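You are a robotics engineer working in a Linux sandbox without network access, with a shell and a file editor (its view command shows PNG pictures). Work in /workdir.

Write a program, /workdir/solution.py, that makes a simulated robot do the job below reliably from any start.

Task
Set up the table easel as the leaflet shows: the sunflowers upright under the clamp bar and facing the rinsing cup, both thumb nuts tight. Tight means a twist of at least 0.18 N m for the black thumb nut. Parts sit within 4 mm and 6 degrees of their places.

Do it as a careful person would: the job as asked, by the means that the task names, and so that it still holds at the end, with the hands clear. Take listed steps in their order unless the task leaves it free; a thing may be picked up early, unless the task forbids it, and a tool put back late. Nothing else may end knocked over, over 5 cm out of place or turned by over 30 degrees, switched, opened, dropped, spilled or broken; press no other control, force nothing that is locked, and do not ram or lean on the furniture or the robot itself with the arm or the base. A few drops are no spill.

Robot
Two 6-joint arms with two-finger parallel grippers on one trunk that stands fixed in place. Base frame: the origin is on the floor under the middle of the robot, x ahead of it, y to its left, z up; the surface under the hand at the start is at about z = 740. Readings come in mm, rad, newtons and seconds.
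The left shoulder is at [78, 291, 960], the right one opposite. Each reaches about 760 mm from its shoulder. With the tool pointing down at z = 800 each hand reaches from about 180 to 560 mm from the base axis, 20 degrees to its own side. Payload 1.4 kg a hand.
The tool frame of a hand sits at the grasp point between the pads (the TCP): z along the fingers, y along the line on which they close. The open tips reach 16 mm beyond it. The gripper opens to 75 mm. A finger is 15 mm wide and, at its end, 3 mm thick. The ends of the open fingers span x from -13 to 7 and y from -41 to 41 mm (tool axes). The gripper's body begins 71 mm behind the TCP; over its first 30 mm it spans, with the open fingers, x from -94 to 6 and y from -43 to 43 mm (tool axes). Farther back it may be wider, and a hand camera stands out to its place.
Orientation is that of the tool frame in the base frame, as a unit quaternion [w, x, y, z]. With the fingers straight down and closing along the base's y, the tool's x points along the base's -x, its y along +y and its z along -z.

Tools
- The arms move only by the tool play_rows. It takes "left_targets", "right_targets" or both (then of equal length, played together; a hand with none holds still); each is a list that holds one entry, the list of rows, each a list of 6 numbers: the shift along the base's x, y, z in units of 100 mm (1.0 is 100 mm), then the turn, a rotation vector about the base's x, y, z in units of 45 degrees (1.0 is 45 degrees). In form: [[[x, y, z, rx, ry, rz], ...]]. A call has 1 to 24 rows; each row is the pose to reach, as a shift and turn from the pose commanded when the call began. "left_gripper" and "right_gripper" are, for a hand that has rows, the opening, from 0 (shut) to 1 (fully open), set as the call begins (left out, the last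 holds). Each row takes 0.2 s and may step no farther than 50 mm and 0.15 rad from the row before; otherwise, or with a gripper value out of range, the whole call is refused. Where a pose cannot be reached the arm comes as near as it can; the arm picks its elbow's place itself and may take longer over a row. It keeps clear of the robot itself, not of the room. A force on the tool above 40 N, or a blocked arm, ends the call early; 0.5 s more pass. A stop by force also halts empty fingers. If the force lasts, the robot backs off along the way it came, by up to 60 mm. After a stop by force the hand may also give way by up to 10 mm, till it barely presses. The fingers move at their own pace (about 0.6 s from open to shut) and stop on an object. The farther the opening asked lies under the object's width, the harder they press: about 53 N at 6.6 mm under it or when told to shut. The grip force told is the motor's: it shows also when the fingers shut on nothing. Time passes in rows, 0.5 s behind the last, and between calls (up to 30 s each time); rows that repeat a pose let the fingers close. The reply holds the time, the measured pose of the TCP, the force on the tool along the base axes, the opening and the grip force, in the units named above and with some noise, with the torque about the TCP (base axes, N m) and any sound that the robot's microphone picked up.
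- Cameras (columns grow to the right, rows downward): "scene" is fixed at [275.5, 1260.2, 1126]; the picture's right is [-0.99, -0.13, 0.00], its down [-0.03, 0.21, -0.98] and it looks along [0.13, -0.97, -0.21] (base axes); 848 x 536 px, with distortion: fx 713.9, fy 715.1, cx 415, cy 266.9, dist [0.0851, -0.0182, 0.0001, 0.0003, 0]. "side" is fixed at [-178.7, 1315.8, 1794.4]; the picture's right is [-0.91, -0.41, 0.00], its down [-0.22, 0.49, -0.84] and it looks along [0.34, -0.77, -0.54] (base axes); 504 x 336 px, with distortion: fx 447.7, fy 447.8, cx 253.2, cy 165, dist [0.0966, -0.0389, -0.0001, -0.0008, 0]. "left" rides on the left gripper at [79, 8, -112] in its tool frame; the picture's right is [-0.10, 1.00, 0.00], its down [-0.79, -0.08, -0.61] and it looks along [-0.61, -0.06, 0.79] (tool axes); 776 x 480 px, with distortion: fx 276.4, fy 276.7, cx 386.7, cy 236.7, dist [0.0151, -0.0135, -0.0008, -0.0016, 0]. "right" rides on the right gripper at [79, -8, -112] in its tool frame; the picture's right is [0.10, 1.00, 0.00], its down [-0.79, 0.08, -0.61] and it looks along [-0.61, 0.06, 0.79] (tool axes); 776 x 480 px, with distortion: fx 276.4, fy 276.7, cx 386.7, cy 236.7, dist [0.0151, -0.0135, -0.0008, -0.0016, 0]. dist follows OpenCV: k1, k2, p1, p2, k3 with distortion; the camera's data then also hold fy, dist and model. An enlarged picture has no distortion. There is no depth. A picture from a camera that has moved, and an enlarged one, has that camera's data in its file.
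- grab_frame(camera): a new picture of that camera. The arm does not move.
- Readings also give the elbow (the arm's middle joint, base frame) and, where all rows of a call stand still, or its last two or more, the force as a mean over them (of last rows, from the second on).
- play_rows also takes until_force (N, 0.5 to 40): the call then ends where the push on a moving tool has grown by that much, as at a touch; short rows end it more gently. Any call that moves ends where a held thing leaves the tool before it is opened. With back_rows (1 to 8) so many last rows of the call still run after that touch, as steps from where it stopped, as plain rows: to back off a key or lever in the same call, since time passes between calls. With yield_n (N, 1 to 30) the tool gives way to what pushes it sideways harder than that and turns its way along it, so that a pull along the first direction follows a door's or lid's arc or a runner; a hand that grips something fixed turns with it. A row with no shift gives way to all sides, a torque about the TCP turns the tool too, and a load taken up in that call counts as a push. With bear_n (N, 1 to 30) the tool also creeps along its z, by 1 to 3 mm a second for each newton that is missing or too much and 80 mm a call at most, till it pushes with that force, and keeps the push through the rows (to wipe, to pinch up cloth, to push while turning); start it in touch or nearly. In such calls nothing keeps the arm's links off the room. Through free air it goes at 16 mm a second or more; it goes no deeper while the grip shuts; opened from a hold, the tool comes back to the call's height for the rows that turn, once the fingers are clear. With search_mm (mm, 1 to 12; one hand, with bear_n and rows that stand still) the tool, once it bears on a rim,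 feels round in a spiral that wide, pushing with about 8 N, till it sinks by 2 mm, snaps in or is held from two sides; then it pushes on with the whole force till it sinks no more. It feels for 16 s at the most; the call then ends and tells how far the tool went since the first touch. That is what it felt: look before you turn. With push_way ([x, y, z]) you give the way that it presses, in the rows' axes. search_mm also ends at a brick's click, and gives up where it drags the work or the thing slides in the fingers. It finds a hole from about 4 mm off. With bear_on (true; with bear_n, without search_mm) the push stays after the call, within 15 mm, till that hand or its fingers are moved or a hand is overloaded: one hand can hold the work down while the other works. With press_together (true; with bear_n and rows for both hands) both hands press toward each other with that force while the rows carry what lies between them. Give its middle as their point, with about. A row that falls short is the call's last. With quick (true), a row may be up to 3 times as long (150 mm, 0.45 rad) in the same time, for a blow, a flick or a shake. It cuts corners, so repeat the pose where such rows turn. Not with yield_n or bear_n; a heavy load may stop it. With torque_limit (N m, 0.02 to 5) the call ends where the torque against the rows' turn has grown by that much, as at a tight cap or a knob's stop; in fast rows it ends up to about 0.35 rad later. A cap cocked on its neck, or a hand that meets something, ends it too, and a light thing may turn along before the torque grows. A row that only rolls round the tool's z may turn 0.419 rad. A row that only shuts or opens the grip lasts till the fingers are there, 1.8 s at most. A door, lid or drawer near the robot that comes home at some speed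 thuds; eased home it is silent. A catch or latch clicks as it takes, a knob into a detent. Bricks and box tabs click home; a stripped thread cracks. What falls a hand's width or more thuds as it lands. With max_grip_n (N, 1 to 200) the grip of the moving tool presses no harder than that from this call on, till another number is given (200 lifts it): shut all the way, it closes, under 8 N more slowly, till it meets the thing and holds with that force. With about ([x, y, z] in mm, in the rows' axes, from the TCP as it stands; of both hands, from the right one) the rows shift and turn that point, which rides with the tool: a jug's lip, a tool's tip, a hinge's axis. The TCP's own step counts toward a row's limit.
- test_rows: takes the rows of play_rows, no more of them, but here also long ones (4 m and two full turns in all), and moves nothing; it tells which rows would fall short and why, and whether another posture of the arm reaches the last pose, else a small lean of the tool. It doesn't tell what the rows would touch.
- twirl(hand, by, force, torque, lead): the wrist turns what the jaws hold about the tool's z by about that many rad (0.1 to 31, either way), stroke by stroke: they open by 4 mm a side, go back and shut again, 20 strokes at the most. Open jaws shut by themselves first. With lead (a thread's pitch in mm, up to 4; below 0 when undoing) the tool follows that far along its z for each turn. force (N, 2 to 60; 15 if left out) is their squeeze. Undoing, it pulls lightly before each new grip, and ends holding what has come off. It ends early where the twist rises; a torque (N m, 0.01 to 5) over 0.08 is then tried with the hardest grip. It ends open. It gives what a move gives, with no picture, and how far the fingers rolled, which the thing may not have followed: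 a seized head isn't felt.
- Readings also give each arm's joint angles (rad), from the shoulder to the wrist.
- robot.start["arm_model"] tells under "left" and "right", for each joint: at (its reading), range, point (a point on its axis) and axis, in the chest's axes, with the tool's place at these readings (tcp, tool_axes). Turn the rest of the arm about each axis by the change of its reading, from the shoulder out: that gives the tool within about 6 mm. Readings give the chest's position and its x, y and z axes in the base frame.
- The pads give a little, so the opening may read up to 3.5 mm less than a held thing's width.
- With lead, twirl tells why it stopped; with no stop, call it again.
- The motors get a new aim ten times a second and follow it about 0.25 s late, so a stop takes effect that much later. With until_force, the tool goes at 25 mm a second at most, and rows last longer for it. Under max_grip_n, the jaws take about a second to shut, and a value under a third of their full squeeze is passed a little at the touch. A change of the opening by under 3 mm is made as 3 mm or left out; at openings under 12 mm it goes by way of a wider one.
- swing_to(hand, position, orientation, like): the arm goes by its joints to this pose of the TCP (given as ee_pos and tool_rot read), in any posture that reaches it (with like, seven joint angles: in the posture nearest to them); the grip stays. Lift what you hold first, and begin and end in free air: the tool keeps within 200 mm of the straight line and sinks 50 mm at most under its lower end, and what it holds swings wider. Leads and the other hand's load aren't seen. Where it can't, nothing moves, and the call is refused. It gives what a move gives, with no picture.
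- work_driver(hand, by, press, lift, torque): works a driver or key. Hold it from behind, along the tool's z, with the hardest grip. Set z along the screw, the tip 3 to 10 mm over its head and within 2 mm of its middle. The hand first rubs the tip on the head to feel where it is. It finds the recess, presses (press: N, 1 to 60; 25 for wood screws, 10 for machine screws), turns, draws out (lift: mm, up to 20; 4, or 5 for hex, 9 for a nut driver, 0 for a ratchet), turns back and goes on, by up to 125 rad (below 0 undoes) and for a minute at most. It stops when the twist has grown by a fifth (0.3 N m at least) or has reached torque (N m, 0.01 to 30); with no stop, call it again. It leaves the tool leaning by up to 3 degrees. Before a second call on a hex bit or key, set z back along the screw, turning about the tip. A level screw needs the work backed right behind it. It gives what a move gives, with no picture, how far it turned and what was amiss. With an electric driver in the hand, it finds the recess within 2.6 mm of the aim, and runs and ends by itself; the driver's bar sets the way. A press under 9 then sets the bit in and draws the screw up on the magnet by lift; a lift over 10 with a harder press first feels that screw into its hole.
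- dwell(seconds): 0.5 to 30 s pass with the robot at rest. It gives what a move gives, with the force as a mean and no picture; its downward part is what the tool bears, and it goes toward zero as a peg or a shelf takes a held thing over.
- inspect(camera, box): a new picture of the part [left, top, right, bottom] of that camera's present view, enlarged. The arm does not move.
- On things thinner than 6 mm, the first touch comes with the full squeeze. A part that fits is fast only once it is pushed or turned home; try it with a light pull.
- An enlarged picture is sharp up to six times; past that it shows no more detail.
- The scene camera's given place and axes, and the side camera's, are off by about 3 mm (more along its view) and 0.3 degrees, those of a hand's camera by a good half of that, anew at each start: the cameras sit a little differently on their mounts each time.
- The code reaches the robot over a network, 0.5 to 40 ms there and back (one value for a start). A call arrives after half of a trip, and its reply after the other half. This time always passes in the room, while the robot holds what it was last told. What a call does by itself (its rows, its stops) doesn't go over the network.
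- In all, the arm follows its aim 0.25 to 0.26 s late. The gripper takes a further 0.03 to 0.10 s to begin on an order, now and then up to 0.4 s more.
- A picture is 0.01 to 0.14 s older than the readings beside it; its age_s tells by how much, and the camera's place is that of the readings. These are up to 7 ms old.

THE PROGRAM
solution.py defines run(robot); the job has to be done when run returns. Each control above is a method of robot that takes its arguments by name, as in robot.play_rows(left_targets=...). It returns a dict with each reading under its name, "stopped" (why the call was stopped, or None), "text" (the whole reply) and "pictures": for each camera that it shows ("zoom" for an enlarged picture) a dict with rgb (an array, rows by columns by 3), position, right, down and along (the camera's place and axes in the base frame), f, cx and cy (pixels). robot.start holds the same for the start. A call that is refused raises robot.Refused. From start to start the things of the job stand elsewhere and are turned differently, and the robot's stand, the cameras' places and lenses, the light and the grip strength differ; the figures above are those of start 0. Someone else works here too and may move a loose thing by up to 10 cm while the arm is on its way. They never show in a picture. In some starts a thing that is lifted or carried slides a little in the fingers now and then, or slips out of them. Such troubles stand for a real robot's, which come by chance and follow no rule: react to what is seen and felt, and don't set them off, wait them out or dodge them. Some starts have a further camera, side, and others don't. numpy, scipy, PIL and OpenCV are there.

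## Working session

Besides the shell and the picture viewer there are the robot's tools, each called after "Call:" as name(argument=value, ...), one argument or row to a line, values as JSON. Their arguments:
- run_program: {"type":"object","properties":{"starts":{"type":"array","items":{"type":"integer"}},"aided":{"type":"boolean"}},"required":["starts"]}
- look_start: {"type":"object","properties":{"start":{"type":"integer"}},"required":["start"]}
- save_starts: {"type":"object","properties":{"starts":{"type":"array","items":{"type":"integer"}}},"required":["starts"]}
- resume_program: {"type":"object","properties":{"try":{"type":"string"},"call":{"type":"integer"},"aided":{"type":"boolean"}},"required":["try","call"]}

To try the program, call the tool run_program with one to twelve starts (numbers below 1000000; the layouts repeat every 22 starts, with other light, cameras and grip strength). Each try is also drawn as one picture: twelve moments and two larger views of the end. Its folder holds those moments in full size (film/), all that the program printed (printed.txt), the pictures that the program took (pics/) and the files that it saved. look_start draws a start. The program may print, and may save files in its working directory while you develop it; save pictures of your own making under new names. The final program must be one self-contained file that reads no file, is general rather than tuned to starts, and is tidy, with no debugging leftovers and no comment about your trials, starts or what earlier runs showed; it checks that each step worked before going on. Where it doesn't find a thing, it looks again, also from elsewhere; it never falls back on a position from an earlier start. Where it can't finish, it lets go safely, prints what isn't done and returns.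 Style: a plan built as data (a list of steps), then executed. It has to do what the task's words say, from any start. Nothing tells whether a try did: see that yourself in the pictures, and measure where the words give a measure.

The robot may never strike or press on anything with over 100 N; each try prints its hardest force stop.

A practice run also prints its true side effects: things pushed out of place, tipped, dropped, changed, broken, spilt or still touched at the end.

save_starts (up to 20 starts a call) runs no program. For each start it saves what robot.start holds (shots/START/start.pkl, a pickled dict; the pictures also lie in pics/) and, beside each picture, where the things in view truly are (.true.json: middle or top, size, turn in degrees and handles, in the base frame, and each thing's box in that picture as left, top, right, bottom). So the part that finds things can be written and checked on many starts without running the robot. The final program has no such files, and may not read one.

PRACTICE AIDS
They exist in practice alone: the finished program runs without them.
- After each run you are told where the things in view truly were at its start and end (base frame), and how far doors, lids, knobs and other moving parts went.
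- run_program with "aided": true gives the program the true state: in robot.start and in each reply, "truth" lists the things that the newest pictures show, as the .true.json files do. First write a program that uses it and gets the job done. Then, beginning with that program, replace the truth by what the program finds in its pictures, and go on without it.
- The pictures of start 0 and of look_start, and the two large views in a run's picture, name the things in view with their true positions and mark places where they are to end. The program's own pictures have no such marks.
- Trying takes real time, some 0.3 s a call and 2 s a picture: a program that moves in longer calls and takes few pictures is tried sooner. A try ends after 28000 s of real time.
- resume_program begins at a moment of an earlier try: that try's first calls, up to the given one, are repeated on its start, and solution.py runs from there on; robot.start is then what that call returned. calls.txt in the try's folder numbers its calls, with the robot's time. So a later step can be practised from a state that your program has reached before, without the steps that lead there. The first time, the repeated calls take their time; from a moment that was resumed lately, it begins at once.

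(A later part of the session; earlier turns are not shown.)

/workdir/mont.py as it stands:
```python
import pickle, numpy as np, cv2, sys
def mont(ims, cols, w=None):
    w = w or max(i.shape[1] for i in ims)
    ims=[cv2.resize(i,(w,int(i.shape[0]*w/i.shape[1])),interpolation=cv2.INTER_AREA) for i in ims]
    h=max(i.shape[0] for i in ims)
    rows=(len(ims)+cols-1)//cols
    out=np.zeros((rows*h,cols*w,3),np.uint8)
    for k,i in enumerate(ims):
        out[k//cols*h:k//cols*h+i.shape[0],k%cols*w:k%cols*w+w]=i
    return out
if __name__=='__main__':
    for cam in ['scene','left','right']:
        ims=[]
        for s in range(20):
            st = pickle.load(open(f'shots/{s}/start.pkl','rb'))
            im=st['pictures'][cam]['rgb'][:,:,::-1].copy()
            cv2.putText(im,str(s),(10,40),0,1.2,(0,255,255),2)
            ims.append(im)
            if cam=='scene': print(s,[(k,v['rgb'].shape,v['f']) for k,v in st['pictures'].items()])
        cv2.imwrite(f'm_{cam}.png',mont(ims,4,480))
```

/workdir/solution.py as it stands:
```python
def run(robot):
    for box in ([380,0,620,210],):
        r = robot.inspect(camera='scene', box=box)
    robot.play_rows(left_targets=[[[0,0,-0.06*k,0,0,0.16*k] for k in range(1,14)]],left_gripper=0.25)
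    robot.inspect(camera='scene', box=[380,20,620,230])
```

View /workdir/v.png

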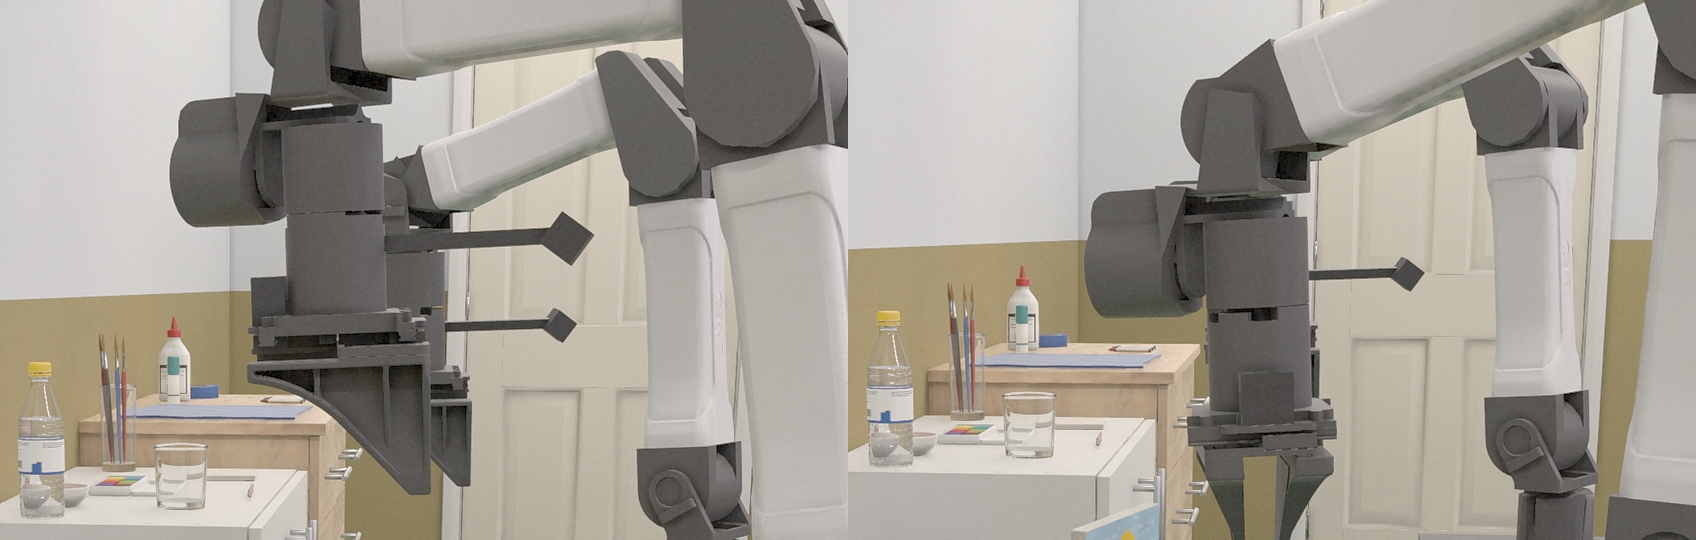

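```bash
mkdir -p /workdir/src /workdir/exp; cd /workdir; cat > src/a_geom.py <<'EOF'
import math
import numpy as np
import cv2
from scipy.spatial.transform import Rotation

# ---------------------------------------------------------------- geometry

EX, EY, EZ = np.eye(3)
DEG = math.pi / 180
TABLE = 740.0


def unit(v):
    v = np.asarray(v, float)
    return v / np.linalg.norm(v, axis=-1, keepdims=True)


def wrap(a):
    return (a + math.pi) % (2 * math.pi) - math.pi


def rot(v):
    return cv2.Rodrigues(np.asarray(v, float))[0]


def rotvec(R):
    return Rotation.from_matrix(R).as_rotvec()


def pose(p=(0, 0, 0), R=None):
    T = np.eye(4)
    T[:3, 3] = p
    if R is not None:
        T[:3, :3] = R
    return T


def flat_pose(x, y, yaw, z=TABLE):
    return pose((x, y, z), rot(EZ * yaw))


def inv(T):
    return pose(-T[:3, :3].T @ T[:3, 3], T[:3, :3].T)


def apply(T, P):
    return np.asarray(P, float) @ T[:3, :3].T + T[:3, 3]


def shifted(T, d):
    return pose(T[:3, 3] + d, T[:3, :3])


def turned(T, v, about):
    R = rot(v)
    return pose(about + R @ (T[:3, 3] - about), R @ T[:3, :3])


def yaw_of(T):
    return math.atan2(T[1, 0], T[0, 0])


def gap(A, B):
    """Shift and turn (base axes) that lead from pose A to pose B."""
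    return B[:3, 3] - A[:3, 3], rotvec(B[:3, :3] @ A[:3, :3].T)


def between(A, B, s):
    d, r = gap(A, B)
    return pose(A[:3, 3] + s * d, rot(s * r) @ A[:3, :3])


def tool_axes(heading, lean):
    """Fingers down, leaning by `lean` so that they point toward `heading`; the camera trails."""
    return rot(EZ * heading) @ rot(-EY * lean) @ np.diag([-1.0, 1.0, -1.0])


# ---------------------------------------------------------------- kinematics

SIDE = {"left": 1.0, "right": -1.0}
OTHER = {"left": "right", "right": "left"}
UPPER, FORE, FORE_RISE, WRIST, HAND = 264.0, 245.0, 60.0, 74.0, np.array([44.0, 0.0, 166.3])
FLIP = np.diag([-1.0, 1.0, -1.0])
Q_LOW = np.array([-2.5, -1.536, 0.035, -1.536, -1.536, -2.059])
Q_HIGH = np.array([2.5, 2.059, 3.054, 1.536, 1.536, 2.059])


def arm_base(hand):
    return np.array([60.0, 300.0 * SIDE[hand], 960.0])


def joints_of(hand, reading):
    """The seven joint readings as six angles that turn the same way on both arms."""
    s = SIDE[hand]
    r = reading
    return np.array([-s * r[0], r[1], r[3], r[4], s * (r[5] - math.pi / 2), s * r[6]])


def chain(hand, q):
    """Points and axes of the six joints, and the tool's pose."""
    ca, sa = math.cos(q[0]), math.sin(q[0])
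    out, side = np.array([ca, sa, 0.0]), np.array([-sa, ca, 0.0])

    def link(pitch):
        c, s = math.cos(pitch), math.sin(pitch)
        return c * out - s * EZ, s * out + c * EZ

    p1 = arm_base(hand)
    p2 = p1 + 20.0 * out
    p3 = p2 + UPPER * link(q[1])[1]
    fx, fz = link(q[1] + q[2] - math.pi / 2)
    p4 = p3 + FORE * fx + FORE_RISE * fz
    wx, wz = link(q[1] + q[2] + q[3] - math.pi)
    p5 = p4 - WRIST * wz
    cb, sb, cc, sc = math.cos(q[4]), math.sin(q[4]), math.cos(q[5]), math.sin(q[5])
    by, bz = cb * side + sb * wz, cb * wz - sb * side
    R = np.column_stack([-(cc * wx + sc * by), cc * by - sc * wx, -bz])
    return np.array([p1, p2, p3, p4, p5, p5]), np.array([EZ, side, side, side, wx, bz]), pose(p5 + R @ HAND, R)


def forward(hand, q):
    return chain(hand, q)[2]


def inverse(hand, T):
    """Joint angles (elbow up) for a tool pose, or None beyond the arm's length."""
    w = T[:3, 3] - T[:3, :3] @ HAND - arm_base(hand)
    a = math.atan2(w[1], w[0])
    ca, sa = math.cos(a), math.sin(a)
    M = np.array([[ca, sa, 0], [-sa, ca, 0], [0, 0, 1]]) @ T[:3, :3] @ FLIP
    pitch = math.atan2(M[0, 2], M[2, 2])
    b = math.asin(max(-1.0, min(1.0, -M[1, 2])))
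    c = math.atan2(M[1, 0], M[1, 1])
    r = math.hypot(w[0], w[1]) - 20.0 + WRIST * math.sin(pitch)
    h = w[2] + WRIST * math.cos(pitch)
    fore = math.hypot(FORE, FORE_RISE)
    k = (r * r + h * h - UPPER ** 2 - fore ** 2) / (2 * UPPER * fore)
    if abs(k) > 1:
        return None
    bend = math.acos(k)
    q2 = math.atan2(r, h) - math.atan2(fore * math.sin(bend), UPPER + fore * k)
    q3 = bend + math.atan2(FORE_RISE, FORE)
    return np.array([a, q2, q3, wrap(pitch + math.pi - q2 - q3), b, c])


def slack(q):
    """How far (rad) a posture is from its nearest limit, a straight elbow or a folded wrist."""
    if q is None:
        return -1.0
    return min((q - Q_LOW).min(), (Q_HIGH - q).min(), (q[2] - 0.5) * 0.5, (1.35 - abs(q[4])) * 0.7)
EOF
cat > build.py <<'EOF'
import sys, glob
def build(parts, out='/workdir/solution.py'):
    txt=''
    for p in parts:
        txt+=open(p).read().rstrip('\n')+'\n\n\n'
    open(out,'w').write(txt.rstrip('\n')+'\n')
if __name__=='__main__':
    build(sys.argv[1:])
EOF
cat > exp/calib1.py <<'EOF'
import pickle
MOUNT={h:pose((79,8*SIDE[h],-112),np.column_stack([unit([-0.10*SIDE[h],1,0]),unit([-0.79,-0.08*SIDE[h],-0.61]),unit([-0.61,-0.06*SIDE[h],0.79])])) for h in SIDE}
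def readpose(r,h):
    w,x,y,z=r[h+'_tool_rot']
    return pose(r[h+'_ee_pos'],Rotation.from_quat([x,y,z,w]).as_matrix())
class Mv:
    def __init__(s,robot):
        s.robot=robot; s.r=robot.start
        s.cmd={h:readpose(s.r,h) for h in SIDE}
    def go(s,h,T,**kw):
        q0,q1=inverse(h,s.cmd[h]),inverse(h,T)
        n=2
        while True:
            u=np.arange(n+1)/n; u=0.5*u+0.5*(3*u*u-2*u**3)
            P=[forward(h,q0+(q1-q0)*t) for t in u]
            g=[gap(a,b) for a,b in zip(P,P[1:])]
            if max(np.linalg.norm(d) for d,r in g)<48 and max(np.linalg.norm(r) for d,r in g)<0.145: break
            n+=1
        P=P[1:]
        while P:
            rows=[np.r_[d/100,r/(45*DEG)].tolist() for d,r in (gap(s.cmd[h],p) for p in P[:24])]
            s.r=s.robot.play_rows(**{h+'_targets':[rows]},**kw)
            if s.r['stopped']: print('STOP',s.r['stopped'])
            s.cmd[h]=P[:24][-1]; P=P[24:]
def run(robot):
    rng=np.random.default_rng(1)
    m=Mv(robot); log=[]
    tr={}
    for t in robot.start['truth']: tr.setdefault(t['name'],t)
    def keep(kind,h,r):
        for k,p in r['pictures'].items():
            log.append(dict(kind=kind,hand=h,cam=k,pic=p,read={k:v for k,v in m.r.items() if k not in('pictures','text')},cmd=dict(m.cmd),truth=r.get('truth')))
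    def zoom(cam,p,c,rad):
        Rc=np.array([p['right'],p['down'],p['along']]); v=Rc@(np.array(c)-p['position'])
        if v[2]<10: return None
        u=p['f']*v[:2]/v[2]+[p['cx'],p['cy']]; w=p['f']*rad/v[2]
        H,W=p['rgb'].shape[:2]
        box=[int(max(0,u[0]-w)),int(max(0,u[1]-w*.62)),int(min(W,u[0]+w)),int(min(H,u[1]+w*.62))]
        if box[2]-box[0]<16 or box[3]-box[1]<16: return None
        return robot.inspect(camera=cam,box=box)
    park={h:pose((200,560*SIDE[h],1000),tool_axes(0.9*SIDE[h],0.2)) for h in SIDE}
    for h in SIDE: m.go(h,park[h])
    for t in robot.start['truth']:
        r=zoom('scene',robot.start['pictures']['scene'],t['centre'],max(t['size'])*0.65+10)
        if r: keep('scenezoom',t['name'],r)
    foot=np.array(tr['easel foot']['centre'])
    for h in SIDE:
        n=0
        while n<22:
            p=np.array([rng.uniform(230,560),foot[1]+rng.uniform(-300,300),rng.uniform(900,1060)])
            R=rot(rng.normal(0,0.25,3))@tool_axes(rng.uniform(-2,2),rng.uniform(-0.2,0.9))
            T=pose(p,R); q=inverse(h,T)
            if slack(q)<0.1 or p[1]*SIDE[h]<-200: continue
            if p[1]<-200 and p[2]<950: continue
            v=apply(inv(T@MOUNT[h]),foot); uv=276*v[:2]/v[2]
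            if v[2]<150 or abs(uv[0])>230 or not -190<uv[1]<-50: continue
            q0=inverse(h,m.cmd[h])
            pts=np.array([apply(forward(h,q0+(q-q0)*t),[[0,0,16],[100,0,-124],[-94,0,-65]]) for t in np.linspace(0,1,12)]).reshape(-1,3)
            if (pts[:,2]<np.where(pts[:,1]<-200,920,860)).any() or pts[:,0].max()>610 or pts[:,0].min()<130: continue
            m.go(h,T); n+=1
            r=robot.grab_frame(camera=h); keep('full',h,r)
            z=zoom(h,r['pictures'][h],foot,170)
            if z: keep('zoom',h,z)
        m.go(h,pose((300,250*SIDE[h],1000),tool_axes(0,0.2)))
        m.go(h,park[h])
    pickle.dump(dict(log=log,start={k:v for k,v in robot.start.items()}),open('log.pkl','wb'))
EOF
python3 build.py src/a_geom.py exp/calib1.py; python3 - <<'EOF'
import pickle
from solution import *
np.set_printoptions(precision=3,suppress=True,linewidth=150)
for s in range(3):
    st=pickle.load(open(f'shots/{s}/start.pkl','rb'))
    for h in SIDE:
        q=joints_of(h,st['arm_model'][h]['at']); T=readpose(st,h)
        print(*gap(forward(h,q),T), inverse(h,T)-q, slack(inverse(h,pose((200,560*SIDE[h],1000),tool_axes(0.9*SIDE[h],0.2)))))
for h in SIDE:
    a=[]
    for s in range(20):
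        st=pickle.load(open(f'shots/{s}/start.pkl','rb')); p=st['pictures'][h]
        a.append(inv(readpose(st,h))@pose(p['position'],np.column_stack([p['right'],p['down'],p['along']])))
    print(np.round(np.mean(a,0),4).tolist(),np.std(a,0).max(0))
EOF
```

```text
[-0.026 -0.086 -0.042] [0.    0.001 0.   ] [-0.     0.    -0.     0.    -0.     0.001] 0.31916355255974205
[-0.083  0.073  0.005] [ 0. -0. -0.] [-0. -0.  0.  0.  0. -0.] 0.31916355255974205
[ 0.026 -0.116  0.126] [-0.002 -0.001 -0.001] [ 0.    -0.001  0.    -0.001 -0.001 -0.001] 0.31916355255974205
[-0.071 -0.019  0.086] [ 0.    -0.001 -0.   ] [-0.001 -0.001  0.001 -0.001  0.001  0.   ] 0.31916355255974205
[ 0.029  0.14  -0.159] [-0.002  0.    -0.001] [ 0.001 -0.     0.001 -0.001 -0.002 -0.002] 0.31916355255974205
[0.194 0.041 0.004] [-0.001  0.001  0.001] [-0.     0.002 -0.002  0.001  0.     0.001] 0.31916355255974205
[[-0.0973, -0.7872, -0.6089, 79.0083], [0.9953, -0.077, -0.0595, 7.6381], [-0.0001, -0.6118, 0.791, -113.8593], [0.0, 0.0, 0.0, 1.0]] [0.001 0.001 0.001 0.619]
[[0.0973, -0.787, -0.6092, 78.9208], [0.9953, 0.0769, 0.0596, -7.8508], [-0.0, -0.6121, 0.7908, -111.742], [0.0, 0.0, 0.0, 1.0]] [0.001 0.001 0.001 0.326]
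```

Call:
run_program(
  starts=[0,5,16],
  aided=true,
)

```text
start 0: the simulator could not run this start; take another

start 5: the simulator could not run this start; take another

start 16: the simulator could not run this start; take another
```

```bash
cd /workdir; ls runs; tail -n 2 runs/00[5-7]*/calls.txt; ls -la --time-style=full-iso runs/00[5-7]*/{solution.py,log.pkl}; df -h . | tail -1
```

```text
002_start0
003_start11
004_start0
005_start0
005_start16
005_start5
-rw-r--r-- 1 agent agent 7799 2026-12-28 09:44:38.962198721 +0000 runs/005_start0/solution.py
-rw-r--r-- 1 agent agent 7799 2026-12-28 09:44:39.142633280 +0000 runs/005_start16/solution.py
-rw-r--r-- 1 agent agent 7799 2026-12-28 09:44:40.498332731 +0000 runs/005_start5/solution.py
/dev/vda        252G  1.5G   80G   2% /tail: cannot open 'runs/00[5-7]*/calls.txt' for reading: No such file or directory
ls: cannot access 'runs/00[5-7]*/log.pkl': No such file or directory
```

```bash
cd /workdir; for d in runs/005_*; do echo $d; ls -la --time-style=full-iso $d; ls -la --time-style=full-iso $d/pics | tail -4; ls $d/pics | wc -l; cat $d/printed.txt | tail -5; done; ps aux --sort=-%cpu | head -8
```

```text
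runs/005_start0
total 24
drwxr-xr-x 4 agent agent 4096 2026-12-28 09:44:39.549030925 +0000 .
drwxr-xr-x 8 agent agent 4096 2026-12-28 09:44:40.489030885 +0000 ..
drwxr-xr-x 2 agent agent 4096 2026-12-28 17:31:19.523834737 +0000 .link
drwxr-xr-x 2 agent agent 4096 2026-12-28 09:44:57.786292307 +0000 pics
-rw-r--r-- 1 agent agent    0 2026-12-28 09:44:39.501030927 +0000 printed.txt
-rw-r--r-- 1 agent agent 7799 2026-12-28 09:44:38.962198721 +0000 solution.py
-rw-r--r-- 1 agent agent    202 1970-01-01 00:00:00.000000000 +0000 013_zoom.json
-rw-r--r-- 1 agent agent 544118 1970-01-01 00:00:00.000000000 +0000 013_zoom.png
-rw-r--r-- 1 agent agent    198 1970-01-01 00:00:00.000000000 +0000 014_zoom.json
-rw-r--r-- 1 agent agent 583103 1970-01-01 00:00:00.000000000 +0000 014_zoom.png
30
runs/005_start16
total 24
drwxr-xr-x 4 agent agent 4096 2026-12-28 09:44:39.817030914 +0000 .
drwxr-xr-x 8 agent agent 4096 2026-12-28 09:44:40.489030885 +0000 ..
drwxr-xr-x 2 agent agent 4096 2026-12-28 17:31:19.739834728 +0000 .link
drwxr-xr-x 2 agent agent 4096 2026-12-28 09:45:01.231154070 +0000 pics
-rw-r--r-- 1 agent agent    0 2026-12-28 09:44:39.735180462 +0000 printed.txt
-rw-r--r-- 1 agent agent 7799 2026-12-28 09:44:39.142633280 +0000 solution.py
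-rw-r--r-- 1 agent agent    198 1970-01-01 00:00:00.000000000 +0000 013_zoom.json
-rw-r--r-- 1 agent agent 612413 1970-01-01 00:00:00.000000000 +0000 013_zoom.png
-rw-r--r-- 1 agent agent    195 1970-01-01 00:00:00.000000000 +0000 014_zoom.json
-rw-r--r-- 1 agent agent 656564 1970-01-01 00:00:00.000000000 +0000 014_zoom.png
30
runs/005_start5
total 24
drwxr-xr-x 4 agent agent 4096 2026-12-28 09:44:41.057030861 +0000 .
drwxr-xr-x 8 agent agent 4096 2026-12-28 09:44:40.489030885 +0000 ..
drwxr-xr-x 2 agent agent 4096 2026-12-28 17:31:21.027834673 +0000 .link
drwxr-xr-x 2 agent agent 4096 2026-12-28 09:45:00.678397748 +0000 pics
-rw-r--r-- 1 agent agent    0 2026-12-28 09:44:41.016529644 +0000 printed.txt
-rw-r--r-- 1 agent agent 7799 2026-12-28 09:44:40.498332731 +0000 solution.py
-rw-r--r-- 1 agent agent    200 1970-01-01 00:00:00.000000000 +0000 012_zoom.json
-rw-r--r-- 1 agent agent 530835 1970-01-01 00:00:00.000000000 +0000 012_zoom.png
-rw-r--r-- 1 agent agent    202 1970-01-01 00:00:00.000000000 +0000 013_zoom.json
-rw-r--r-- 1 agent agent 531826 1970-01-01 00:00:00.000000000 +0000 013_zoom.png
28
USER       PID %CPU %MEM    VSZ   RSS TTY      STAT START   TIME COMMAND
root         1  0.2  0.3  64736 12868 ?        S<Ll 09:32   1:01 /process_api --firecracker-init --addr 0.0.0.0:2024 --max-ws-buffer-size 32768 --block-local-connections --log-vsock-port 5002 --control-vsock-port 5001 --listen-vsock-port 2024 --tcp-readiness-only --auth-required
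root      1212  0.1  0.0      0     0 ?        I    17:31   0:00 [kdamond.0]
root      1206  0.0  0.0      0     0 ?        I    17:31   0:00 [kworker/1:0-events]
root      1184  0.0  0.0      0     0 ?        I    09:44   0:01 [kworker/0:2-virtio_vsock]
root      1179  0.0  0.0      0     0 ?        I    09:44   0:01 [kworker/1:2-cgroup_pidlist_destroy]
root        15  0.0  0.0      0     0 ?        I    09:32   0:00 [rcu_preempt]
```

```bash
cd /workdir; python3 - <<'EOF'
from solution import *
for h in SIDE:
    T=pose((200,560*SIDE[h],1000),tool_axes(0.9*SIDE[h],0.2))
    print(h,'min x of the checked points at the park pose (limit 130):',apply(T,[[0,0,16],[100,0,-124],[-94,0,-65]])[:,0].min())
EOF
cat > exp/watchdog.py <<'EOF'
import os as _os, signal as _signal, threading as _threading, faulthandler as _fh, sys as _sys
_run_inner = run
def run(robot):
    def _boom(*a):
        raise SystemExit('WATCHDOG')
    def _kill():
        print('WATCHDOG kill', flush=True); _fh.dump_traceback(file=_sys.__stderr__); _os._exit(3)
    try:
        _signal.signal(_signal.SIGALRM, _boom); _signal.alarm(LIMIT_S)
    except ValueError:
        pass
    _t = _threading.Timer(LIMIT_S + 20, _kill); _t.daemon = True; _t.start()
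    try:
        _run_inner(robot)
    finally:
        _t.cancel()
        try: _signal.alarm(0)
        except ValueError: pass
EOF
cat > build.py <<'EOF'
import sys, glob
def build(parts, limit, out='/workdir/solution.py'):
    txt=''
    for p in parts:
        txt+=open(p).read().rstrip('\n')+'\n\n\n'
    if limit: txt+=f'LIMIT_S = {limit}\n'+open('/workdir/exp/watchdog.py').read()
    open(out,'w').write(txt.rstrip('\n')+'\n')
    compile(txt,out,'exec')
if __name__=='__main__':
    build(sys.argv[2:], int(sys.argv[1]))
EOF
python3 - <<'EOF'
s=open('/workdir/exp/calib1.py').read()
s=s.replace("""        n=0
        while n<22:
""","""        n=0
        m.go(h,pose((300,250*SIDE[h],1000),tool_axes(0,0.2)))
        for _ in range(20000):
            if n>=22: break
""").replace("while True:\n            u=","for _ in range(200):\n            u=")
open('/workdir/exp/calib1.py','w').write(s)
EOF
python3 build.py 600 src/a_geom.py exp/calib1.py
cat > mock.py <<'EOF'
import pickle, json, glob, time, os, sys
import solution as S, numpy as np
class Mock:
    def __init__(s,n):
        s.start=pickle.load(open(f'/workdir/shots/{n}/start.pkl','rb'))
        th={}
        for f in glob.glob(f'/workdir/shots/{n}/pics/*.true.json'):
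            for t in json.load(open(f))['things']: th[(t['name'],tuple(t['centre']))]=t
        s.start['truth']=list(th.values()); s.n=0; s.rows=0
    def play_rows(s,**k):
        s.n+=1; s.rows+=len((k.get('left_targets') or k.get('right_targets'))[0]); return dict(s.start,stopped=None,pictures={})
    def grab_frame(s,camera): s.n+=1; return dict(pictures={camera:s.start['pictures'][camera]})
    def inspect(s,camera,box): s.n+=1; return dict(pictures={'zoom':s.start['pictures'][camera]})
os.chdir('/tmp')
for n in map(int,sys.argv[1:]):
    m=Mock(n); t=time.time(); S.run(m); print(n,m.n,m.rows,time.time()-t)
EOF
timeout 200 python3 mock.py 0 5 16
```

```text
left min x of the checked points at the park pose (limit 130): 123.76472484942458
right min x of the checked points at the park pose (limit 130): 123.76472484942458
0 151 496 0.30603766441345215
5 150 529 0.3328227996826172
16 151 526 0.3213043212890625
```

Call:
run_program(
  starts=[0,5,16],
  aided=true,
)

```text
start 0: the program ran to its end; ended at 130 s after 151 calls; force stops 0; side effects: none; picture: runs/006_start0/film.png
truly, at the start (base frame, mm): easel foot middle [542.0, -96.0, 760.0], turned -98.0 degrees; easel upright middle [417.0, 58.0, 747.0], turned -92.0 degrees; easel upright middle [513.0, 146.0, 747.0], turned -99.0 degrees; easel ledge middle [311.0, -426.0, 753.0], turned 90.0 degrees; sunflower canvas middle [433.0, -385.0, 811.0], turned -106.0 degrees; dark clamp bar middle [351.0, -131.0, 749.0], turned -60.0 degrees; easel head bar middle [441.0, 364.0, 747.0], turned 48.0 degrees; rinsing cup middle [423.0, 242.0, 765.0], turned -160.0 degrees; black thumb nut middle [305.0, 150.0, 747.0], turned -152.0 degrees; black thumb nut middle [296.0, 233.0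, 747.0], turned 144.0 degrees; canvas block middle [433.0, -385.0, 749.0], turned -106.0 degrees
truly, at the end (base frame, mm): easel foot middle [542.0, -96.0, 760.0], turned -98.0 degrees; easel upright middle [417.0, 58.0, 747.0], turned -92.0 degrees; easel upright middle [513.0, 146.0, 747.0], turned -99.0 degrees; easel ledge middle [311.0, -426.0, 753.0], turned 90.0 degrees; sunflower canvas middle [433.0, -385.0, 811.0], turned -106.0 degrees; dark clamp bar middle [351.0, -131.0, 749.0], turned -60.0 degrees; easel head bar middle [441.0, 364.0, 747.0], turned 48.0 degrees; rinsing cup middle [423.0, 242.0, 765.0], turned -160.0 degrees; black thumb nut middle [305.0, 150.0, 747.0], turned -152.0 degrees; black thumb nut middle [296.0, 233.0, 747.0], turned 144.0 degrees; black rim ring middle [370.0, 750.0, 748.0], turned -90.0 degrees; canvas block middle [433.0, -385.0, 749.0], turned -106.0 degrees

start 5: the program ran to its end; ended at 138 s after 150 calls; force stops 0; side effects: none; picture: runs/006_start5/film.png
truly, at the start (base frame, mm): easel foot middle [441.0, -90.0, 760.0], turned 174.0 degrees; easel upright middle [433.0, 66.0, 747.0], turned -102.0 degrees; easel upright middle [511.0, 156.0, 747.0], turned -83.0 degrees; easel ledge middle [312.0, -341.0, 753.0], turned 86.0 degrees; sunflower canvas middle [583.0, -333.0, 811.0], turned -113.0 degrees; dark clamp bar middle [433.0, -291.0, 749.0], turned 118.0 degrees; easel head bar middle [416.0, 250.0, 747.0], turned 19.0 degrees; rinsing cup middle [566.0, 329.0, 765.0], turned 174.0 degrees; black thumb nut middle [317.0, 393.0, 747.0], turned 122.0 degrees; black thumb nut middle [283.0, 308.0, 747.0], turned 92.0 degrees
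truly, at the end (base frame, mm): easel foot middle [441.0, -90.0, 760.0], turned 174.0 degrees; easel upright middle [433.0, 66.0, 747.0], turned -102.0 degrees; easel upright middle [511.0, 156.0, 747.0], turned -83.0 degrees; easel ledge middle [312.0, -341.0, 753.0], turned 86.0 degrees; sunflower canvas middle [583.0, -333.0, 811.0], turned -113.0 degrees; dark clamp bar middle [433.0, -291.0, 749.0], turned 118.0 degrees; easel head bar middle [416.0, 250.0, 747.0], turned 19.0 degrees; rinsing cup middle [566.0, 329.0, 765.0], turned 174.0 degrees; black thumb nut middle [317.0, 393.0, 747.0], turned 122.0 degrees; black thumb nut middle [283.0, 308.0, 747.0], turned 92.0 degrees; black rim ring middle [370.0, 800.0, 748.0], turned -90.0 degrees

start 16: the program ran to its end; ended at 137 s after 151 calls; force stops 0; side effects: none; picture: runs/006_start16/film.png
truly, at the start (base frame, mm): easel foot middle [472.0, -86.0, 760.0], turned -99.0 degrees; easel upright middle [341.0, 77.0, 747.0], turned -88.0 degrees; easel upright middle [454.0, 139.0, 747.0], turned -86.0 degrees; easel ledge middle [277.0, -188.0, 753.0], turned -88.0 degrees; sunflower canvas middle [485.0, -357.0, 811.0], turned -101.0 degrees; dark clamp bar middle [322.0, -450.0, 749.0], turned -68.0 degrees; easel head bar middle [294.0, 279.0, 747.0], turned 115.0 degrees; rinsing cup middle [416.0, 326.0, 765.0], turned -120.0 degrees; black thumb nut middle [657.0, 289.0, 747.0], turned 120.0 degrees; black thumb nut middle [572.0, 196.0, 747.0], turned 70.0 degrees; canvas block middle [485.0, -357.0, 749.0], turned -101.0 degrees
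truly, at the end (base frame, mm): easel foot middle [472.0, -86.0, 760.0], turned -99.0 degrees; easel upright middle [341.0, 77.0, 747.0], turned -88.0 degrees; easel upright middle [454.0, 139.0, 747.0], turned -86.0 degrees; easel ledge middle [277.0, -188.0, 753.0], turned -88.0 degrees; sunflower canvas middle [485.0, -357.0, 811.0], turned -101.0 degrees; dark clamp bar middle [322.0, -450.0, 749.0], turned -68.0 degrees; easel head bar middle [294.0, 279.0, 747.0], turned 115.0 degrees; rinsing cup middle [416.0, 326.0, 765.0], turned -120.0 degrees; black thumb nut middle [657.0, 289.0, 747.0], turned 120.0 degrees; black thumb nut middle [572.0, 196.0, 747.0], turned 70.0 degrees; black rim ring middle [320.0, 750.0, 748.0], turned -90.0 degrees; canvas block middle [485.0, -357.0, 749.0], turned -101.0 degrees
```

```bash
cd /workdir; ls runs; tail -n 2 runs/006*/calls.txt; ls -la --time-style=full-iso runs/006*/{solution.py,log.pkl}; cat runs/006*/printed.txt | head
```

```text
002_start0
003_start11
004_start0
005_start0
005_start16
005_start5
006_start0
006_start16
006_start5
==> runs/006_start0/calls.txt <==
150 127.2 s play_rows
151 129.8 s play_rows

==> runs/006_start16/calls.txt <==
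150 134.9 s play_rows
151 137.4 s play_rows

==> runs/006_start5/calls.txt <==
149 135.0 s play_rows
150 137.5 s play_rows
-rw-r--r-- 1 agent agent 118021958 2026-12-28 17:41:19.999809084 +0000 runs/006_start0/log.pkl
-rw-r--r-- 1 agent agent      8548 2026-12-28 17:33:59.340889303 +0000 runs/006_start0/solution.py
-rw-r--r-- 1 agent agent 118027821 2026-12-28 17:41:29.123808694 +0000 runs/006_start16/log.pkl
-rw-r--r-- 1 agent agent      8548 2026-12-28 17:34:02.511192553 +0000 runs/006_start16/solution.py
-rw-r--r-- 1 agent agent 116633940 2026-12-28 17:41:54.967807590 +0000 runs/006_start5/log.pkl
-rw-r--r-- 1 agent agent      8548 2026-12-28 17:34:03.014835324 +0000 runs/006_start5/solution.py
```

```bash
cd /workdir; python3 -c "
from mont import *
L=pickle.load(open('runs/006_start0/log.pkl','rb'))['log']
print([(i,l['kind'],l['hand']) for i,l in enumerate(L)][:14])
ims=[L[i]['pic']['rgb'][:,:,::-1] for i in (0,1,3,5,7,8,11,12,14,56,57,60)]
cv2.imwrite('v.png',mont(ims,3,640))
"
```

```text
[(0, 'scenezoom', 'easel foot'), (1, 'scenezoom', 'easel upright'), (2, 'scenezoom', 'easel upright'), (3, 'scenezoom', 'easel ledge'), (4, 'scenezoom', 'sunflower canvas'), (5, 'scenezoom', 'dark clamp bar'), (6, 'scenezoom', 'easel head bar'), (7, 'scenezoom', 'rinsing cup'), (8, 'scenezoom', 'black thumb nut'), (9, 'scenezoom', 'black thumb nut'), (10, 'scenezoom', 'canvas block'), (11, 'full', 'left'), (12, 'zoom', 'left'), (13, 'full', 'left')]
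```

View /workdir/v.png

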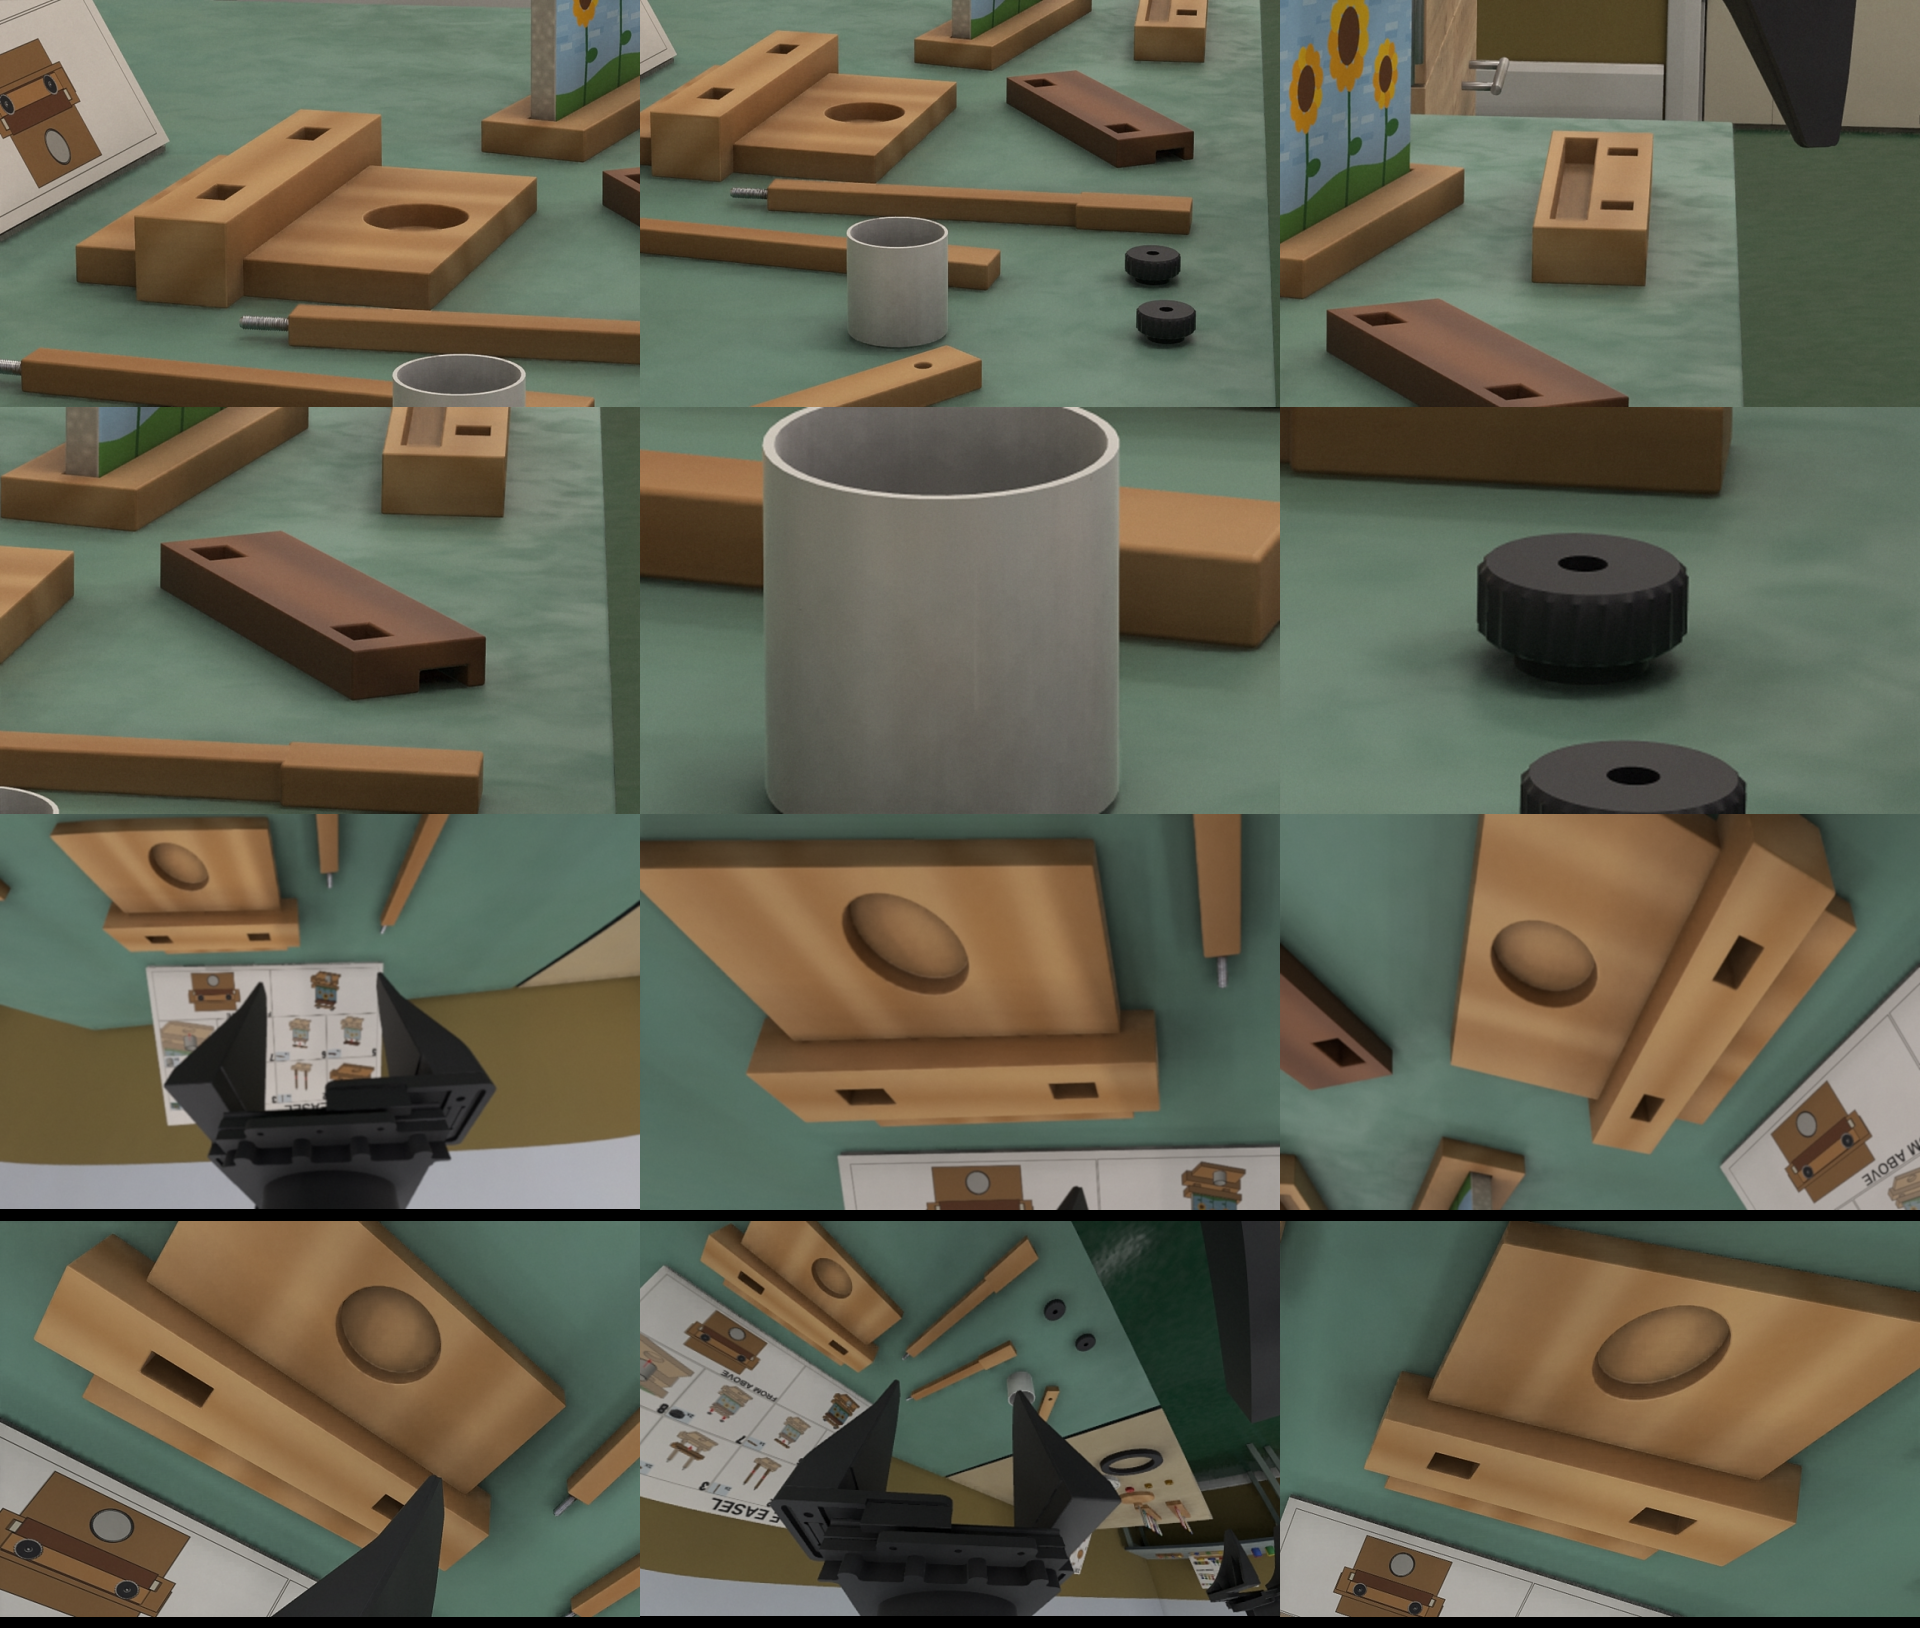

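```bash
cd /workdir; cat > ortho.py <<'EOF'
import pickle, numpy as np, cv2, sys
def ortho(p, c, yaw, z, size=(260,220), s=3):
    xs=(np.arange(size[0]*s)-size[0]*s/2)/s; ys=-(np.arange(size[1]*s)-size[1]*s/2)/s
    X,Y=np.meshgrid(xs,ys); a=np.radians(yaw)
    P=np.stack([c[0]+X*np.cos(a)-Y*np.sin(a),c[1]+X*np.sin(a)+Y*np.cos(a),X*0+z],-1)
    v=(P-p['position'])@np.array([p['right'],p['down'],p['along']]).T
    u=(p['f']*v[...,:2]/v[...,2:]+[p['cx'],p['cy']]).astype(np.float32)
    im=cv2.remap(p['rgb'][:,:,::-1].copy(),u[...,0],u[...,1],cv2.INTER_CUBIC)
    for k in range(-140,141,20):
        x=int(size[0]*s/2+k*s); y=int(size[1]*s/2-k*s)
        cv2.line(im,(x,0),(x,2000),(255,255,255) if k else (0,0,255),1); cv2.line(im,(0,y),(2000,y),(255,255,255) if k else (0,0,255),1)
    return im
if __name__=='__main__':
    from mont import mont
    L=pickle.load(open('runs/006_start5/log.pkl','rb'))['log']
    tr={t['name']:t for t in L[0]['truth']}
    ims=[]
    for name,z in [('easel foot',780),('easel foot',756),('easel ledge',766),('dark clamp bar',758),('easel head bar',754),('easel upright',754)]:
        l=[l for l in L if l['hand']==name][-1]; t=[t for t in l['truth'] if t['name']==name][-1]
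        ims.append(ortho(l['pic'],t['centre'],t['yaw']+(90 if 'upr' in name else 0),z,(280,200),2))
    cv2.imwrite('v.png',mont(ims,3))
EOF
python3 ortho.py
```

```text
(no output)
```

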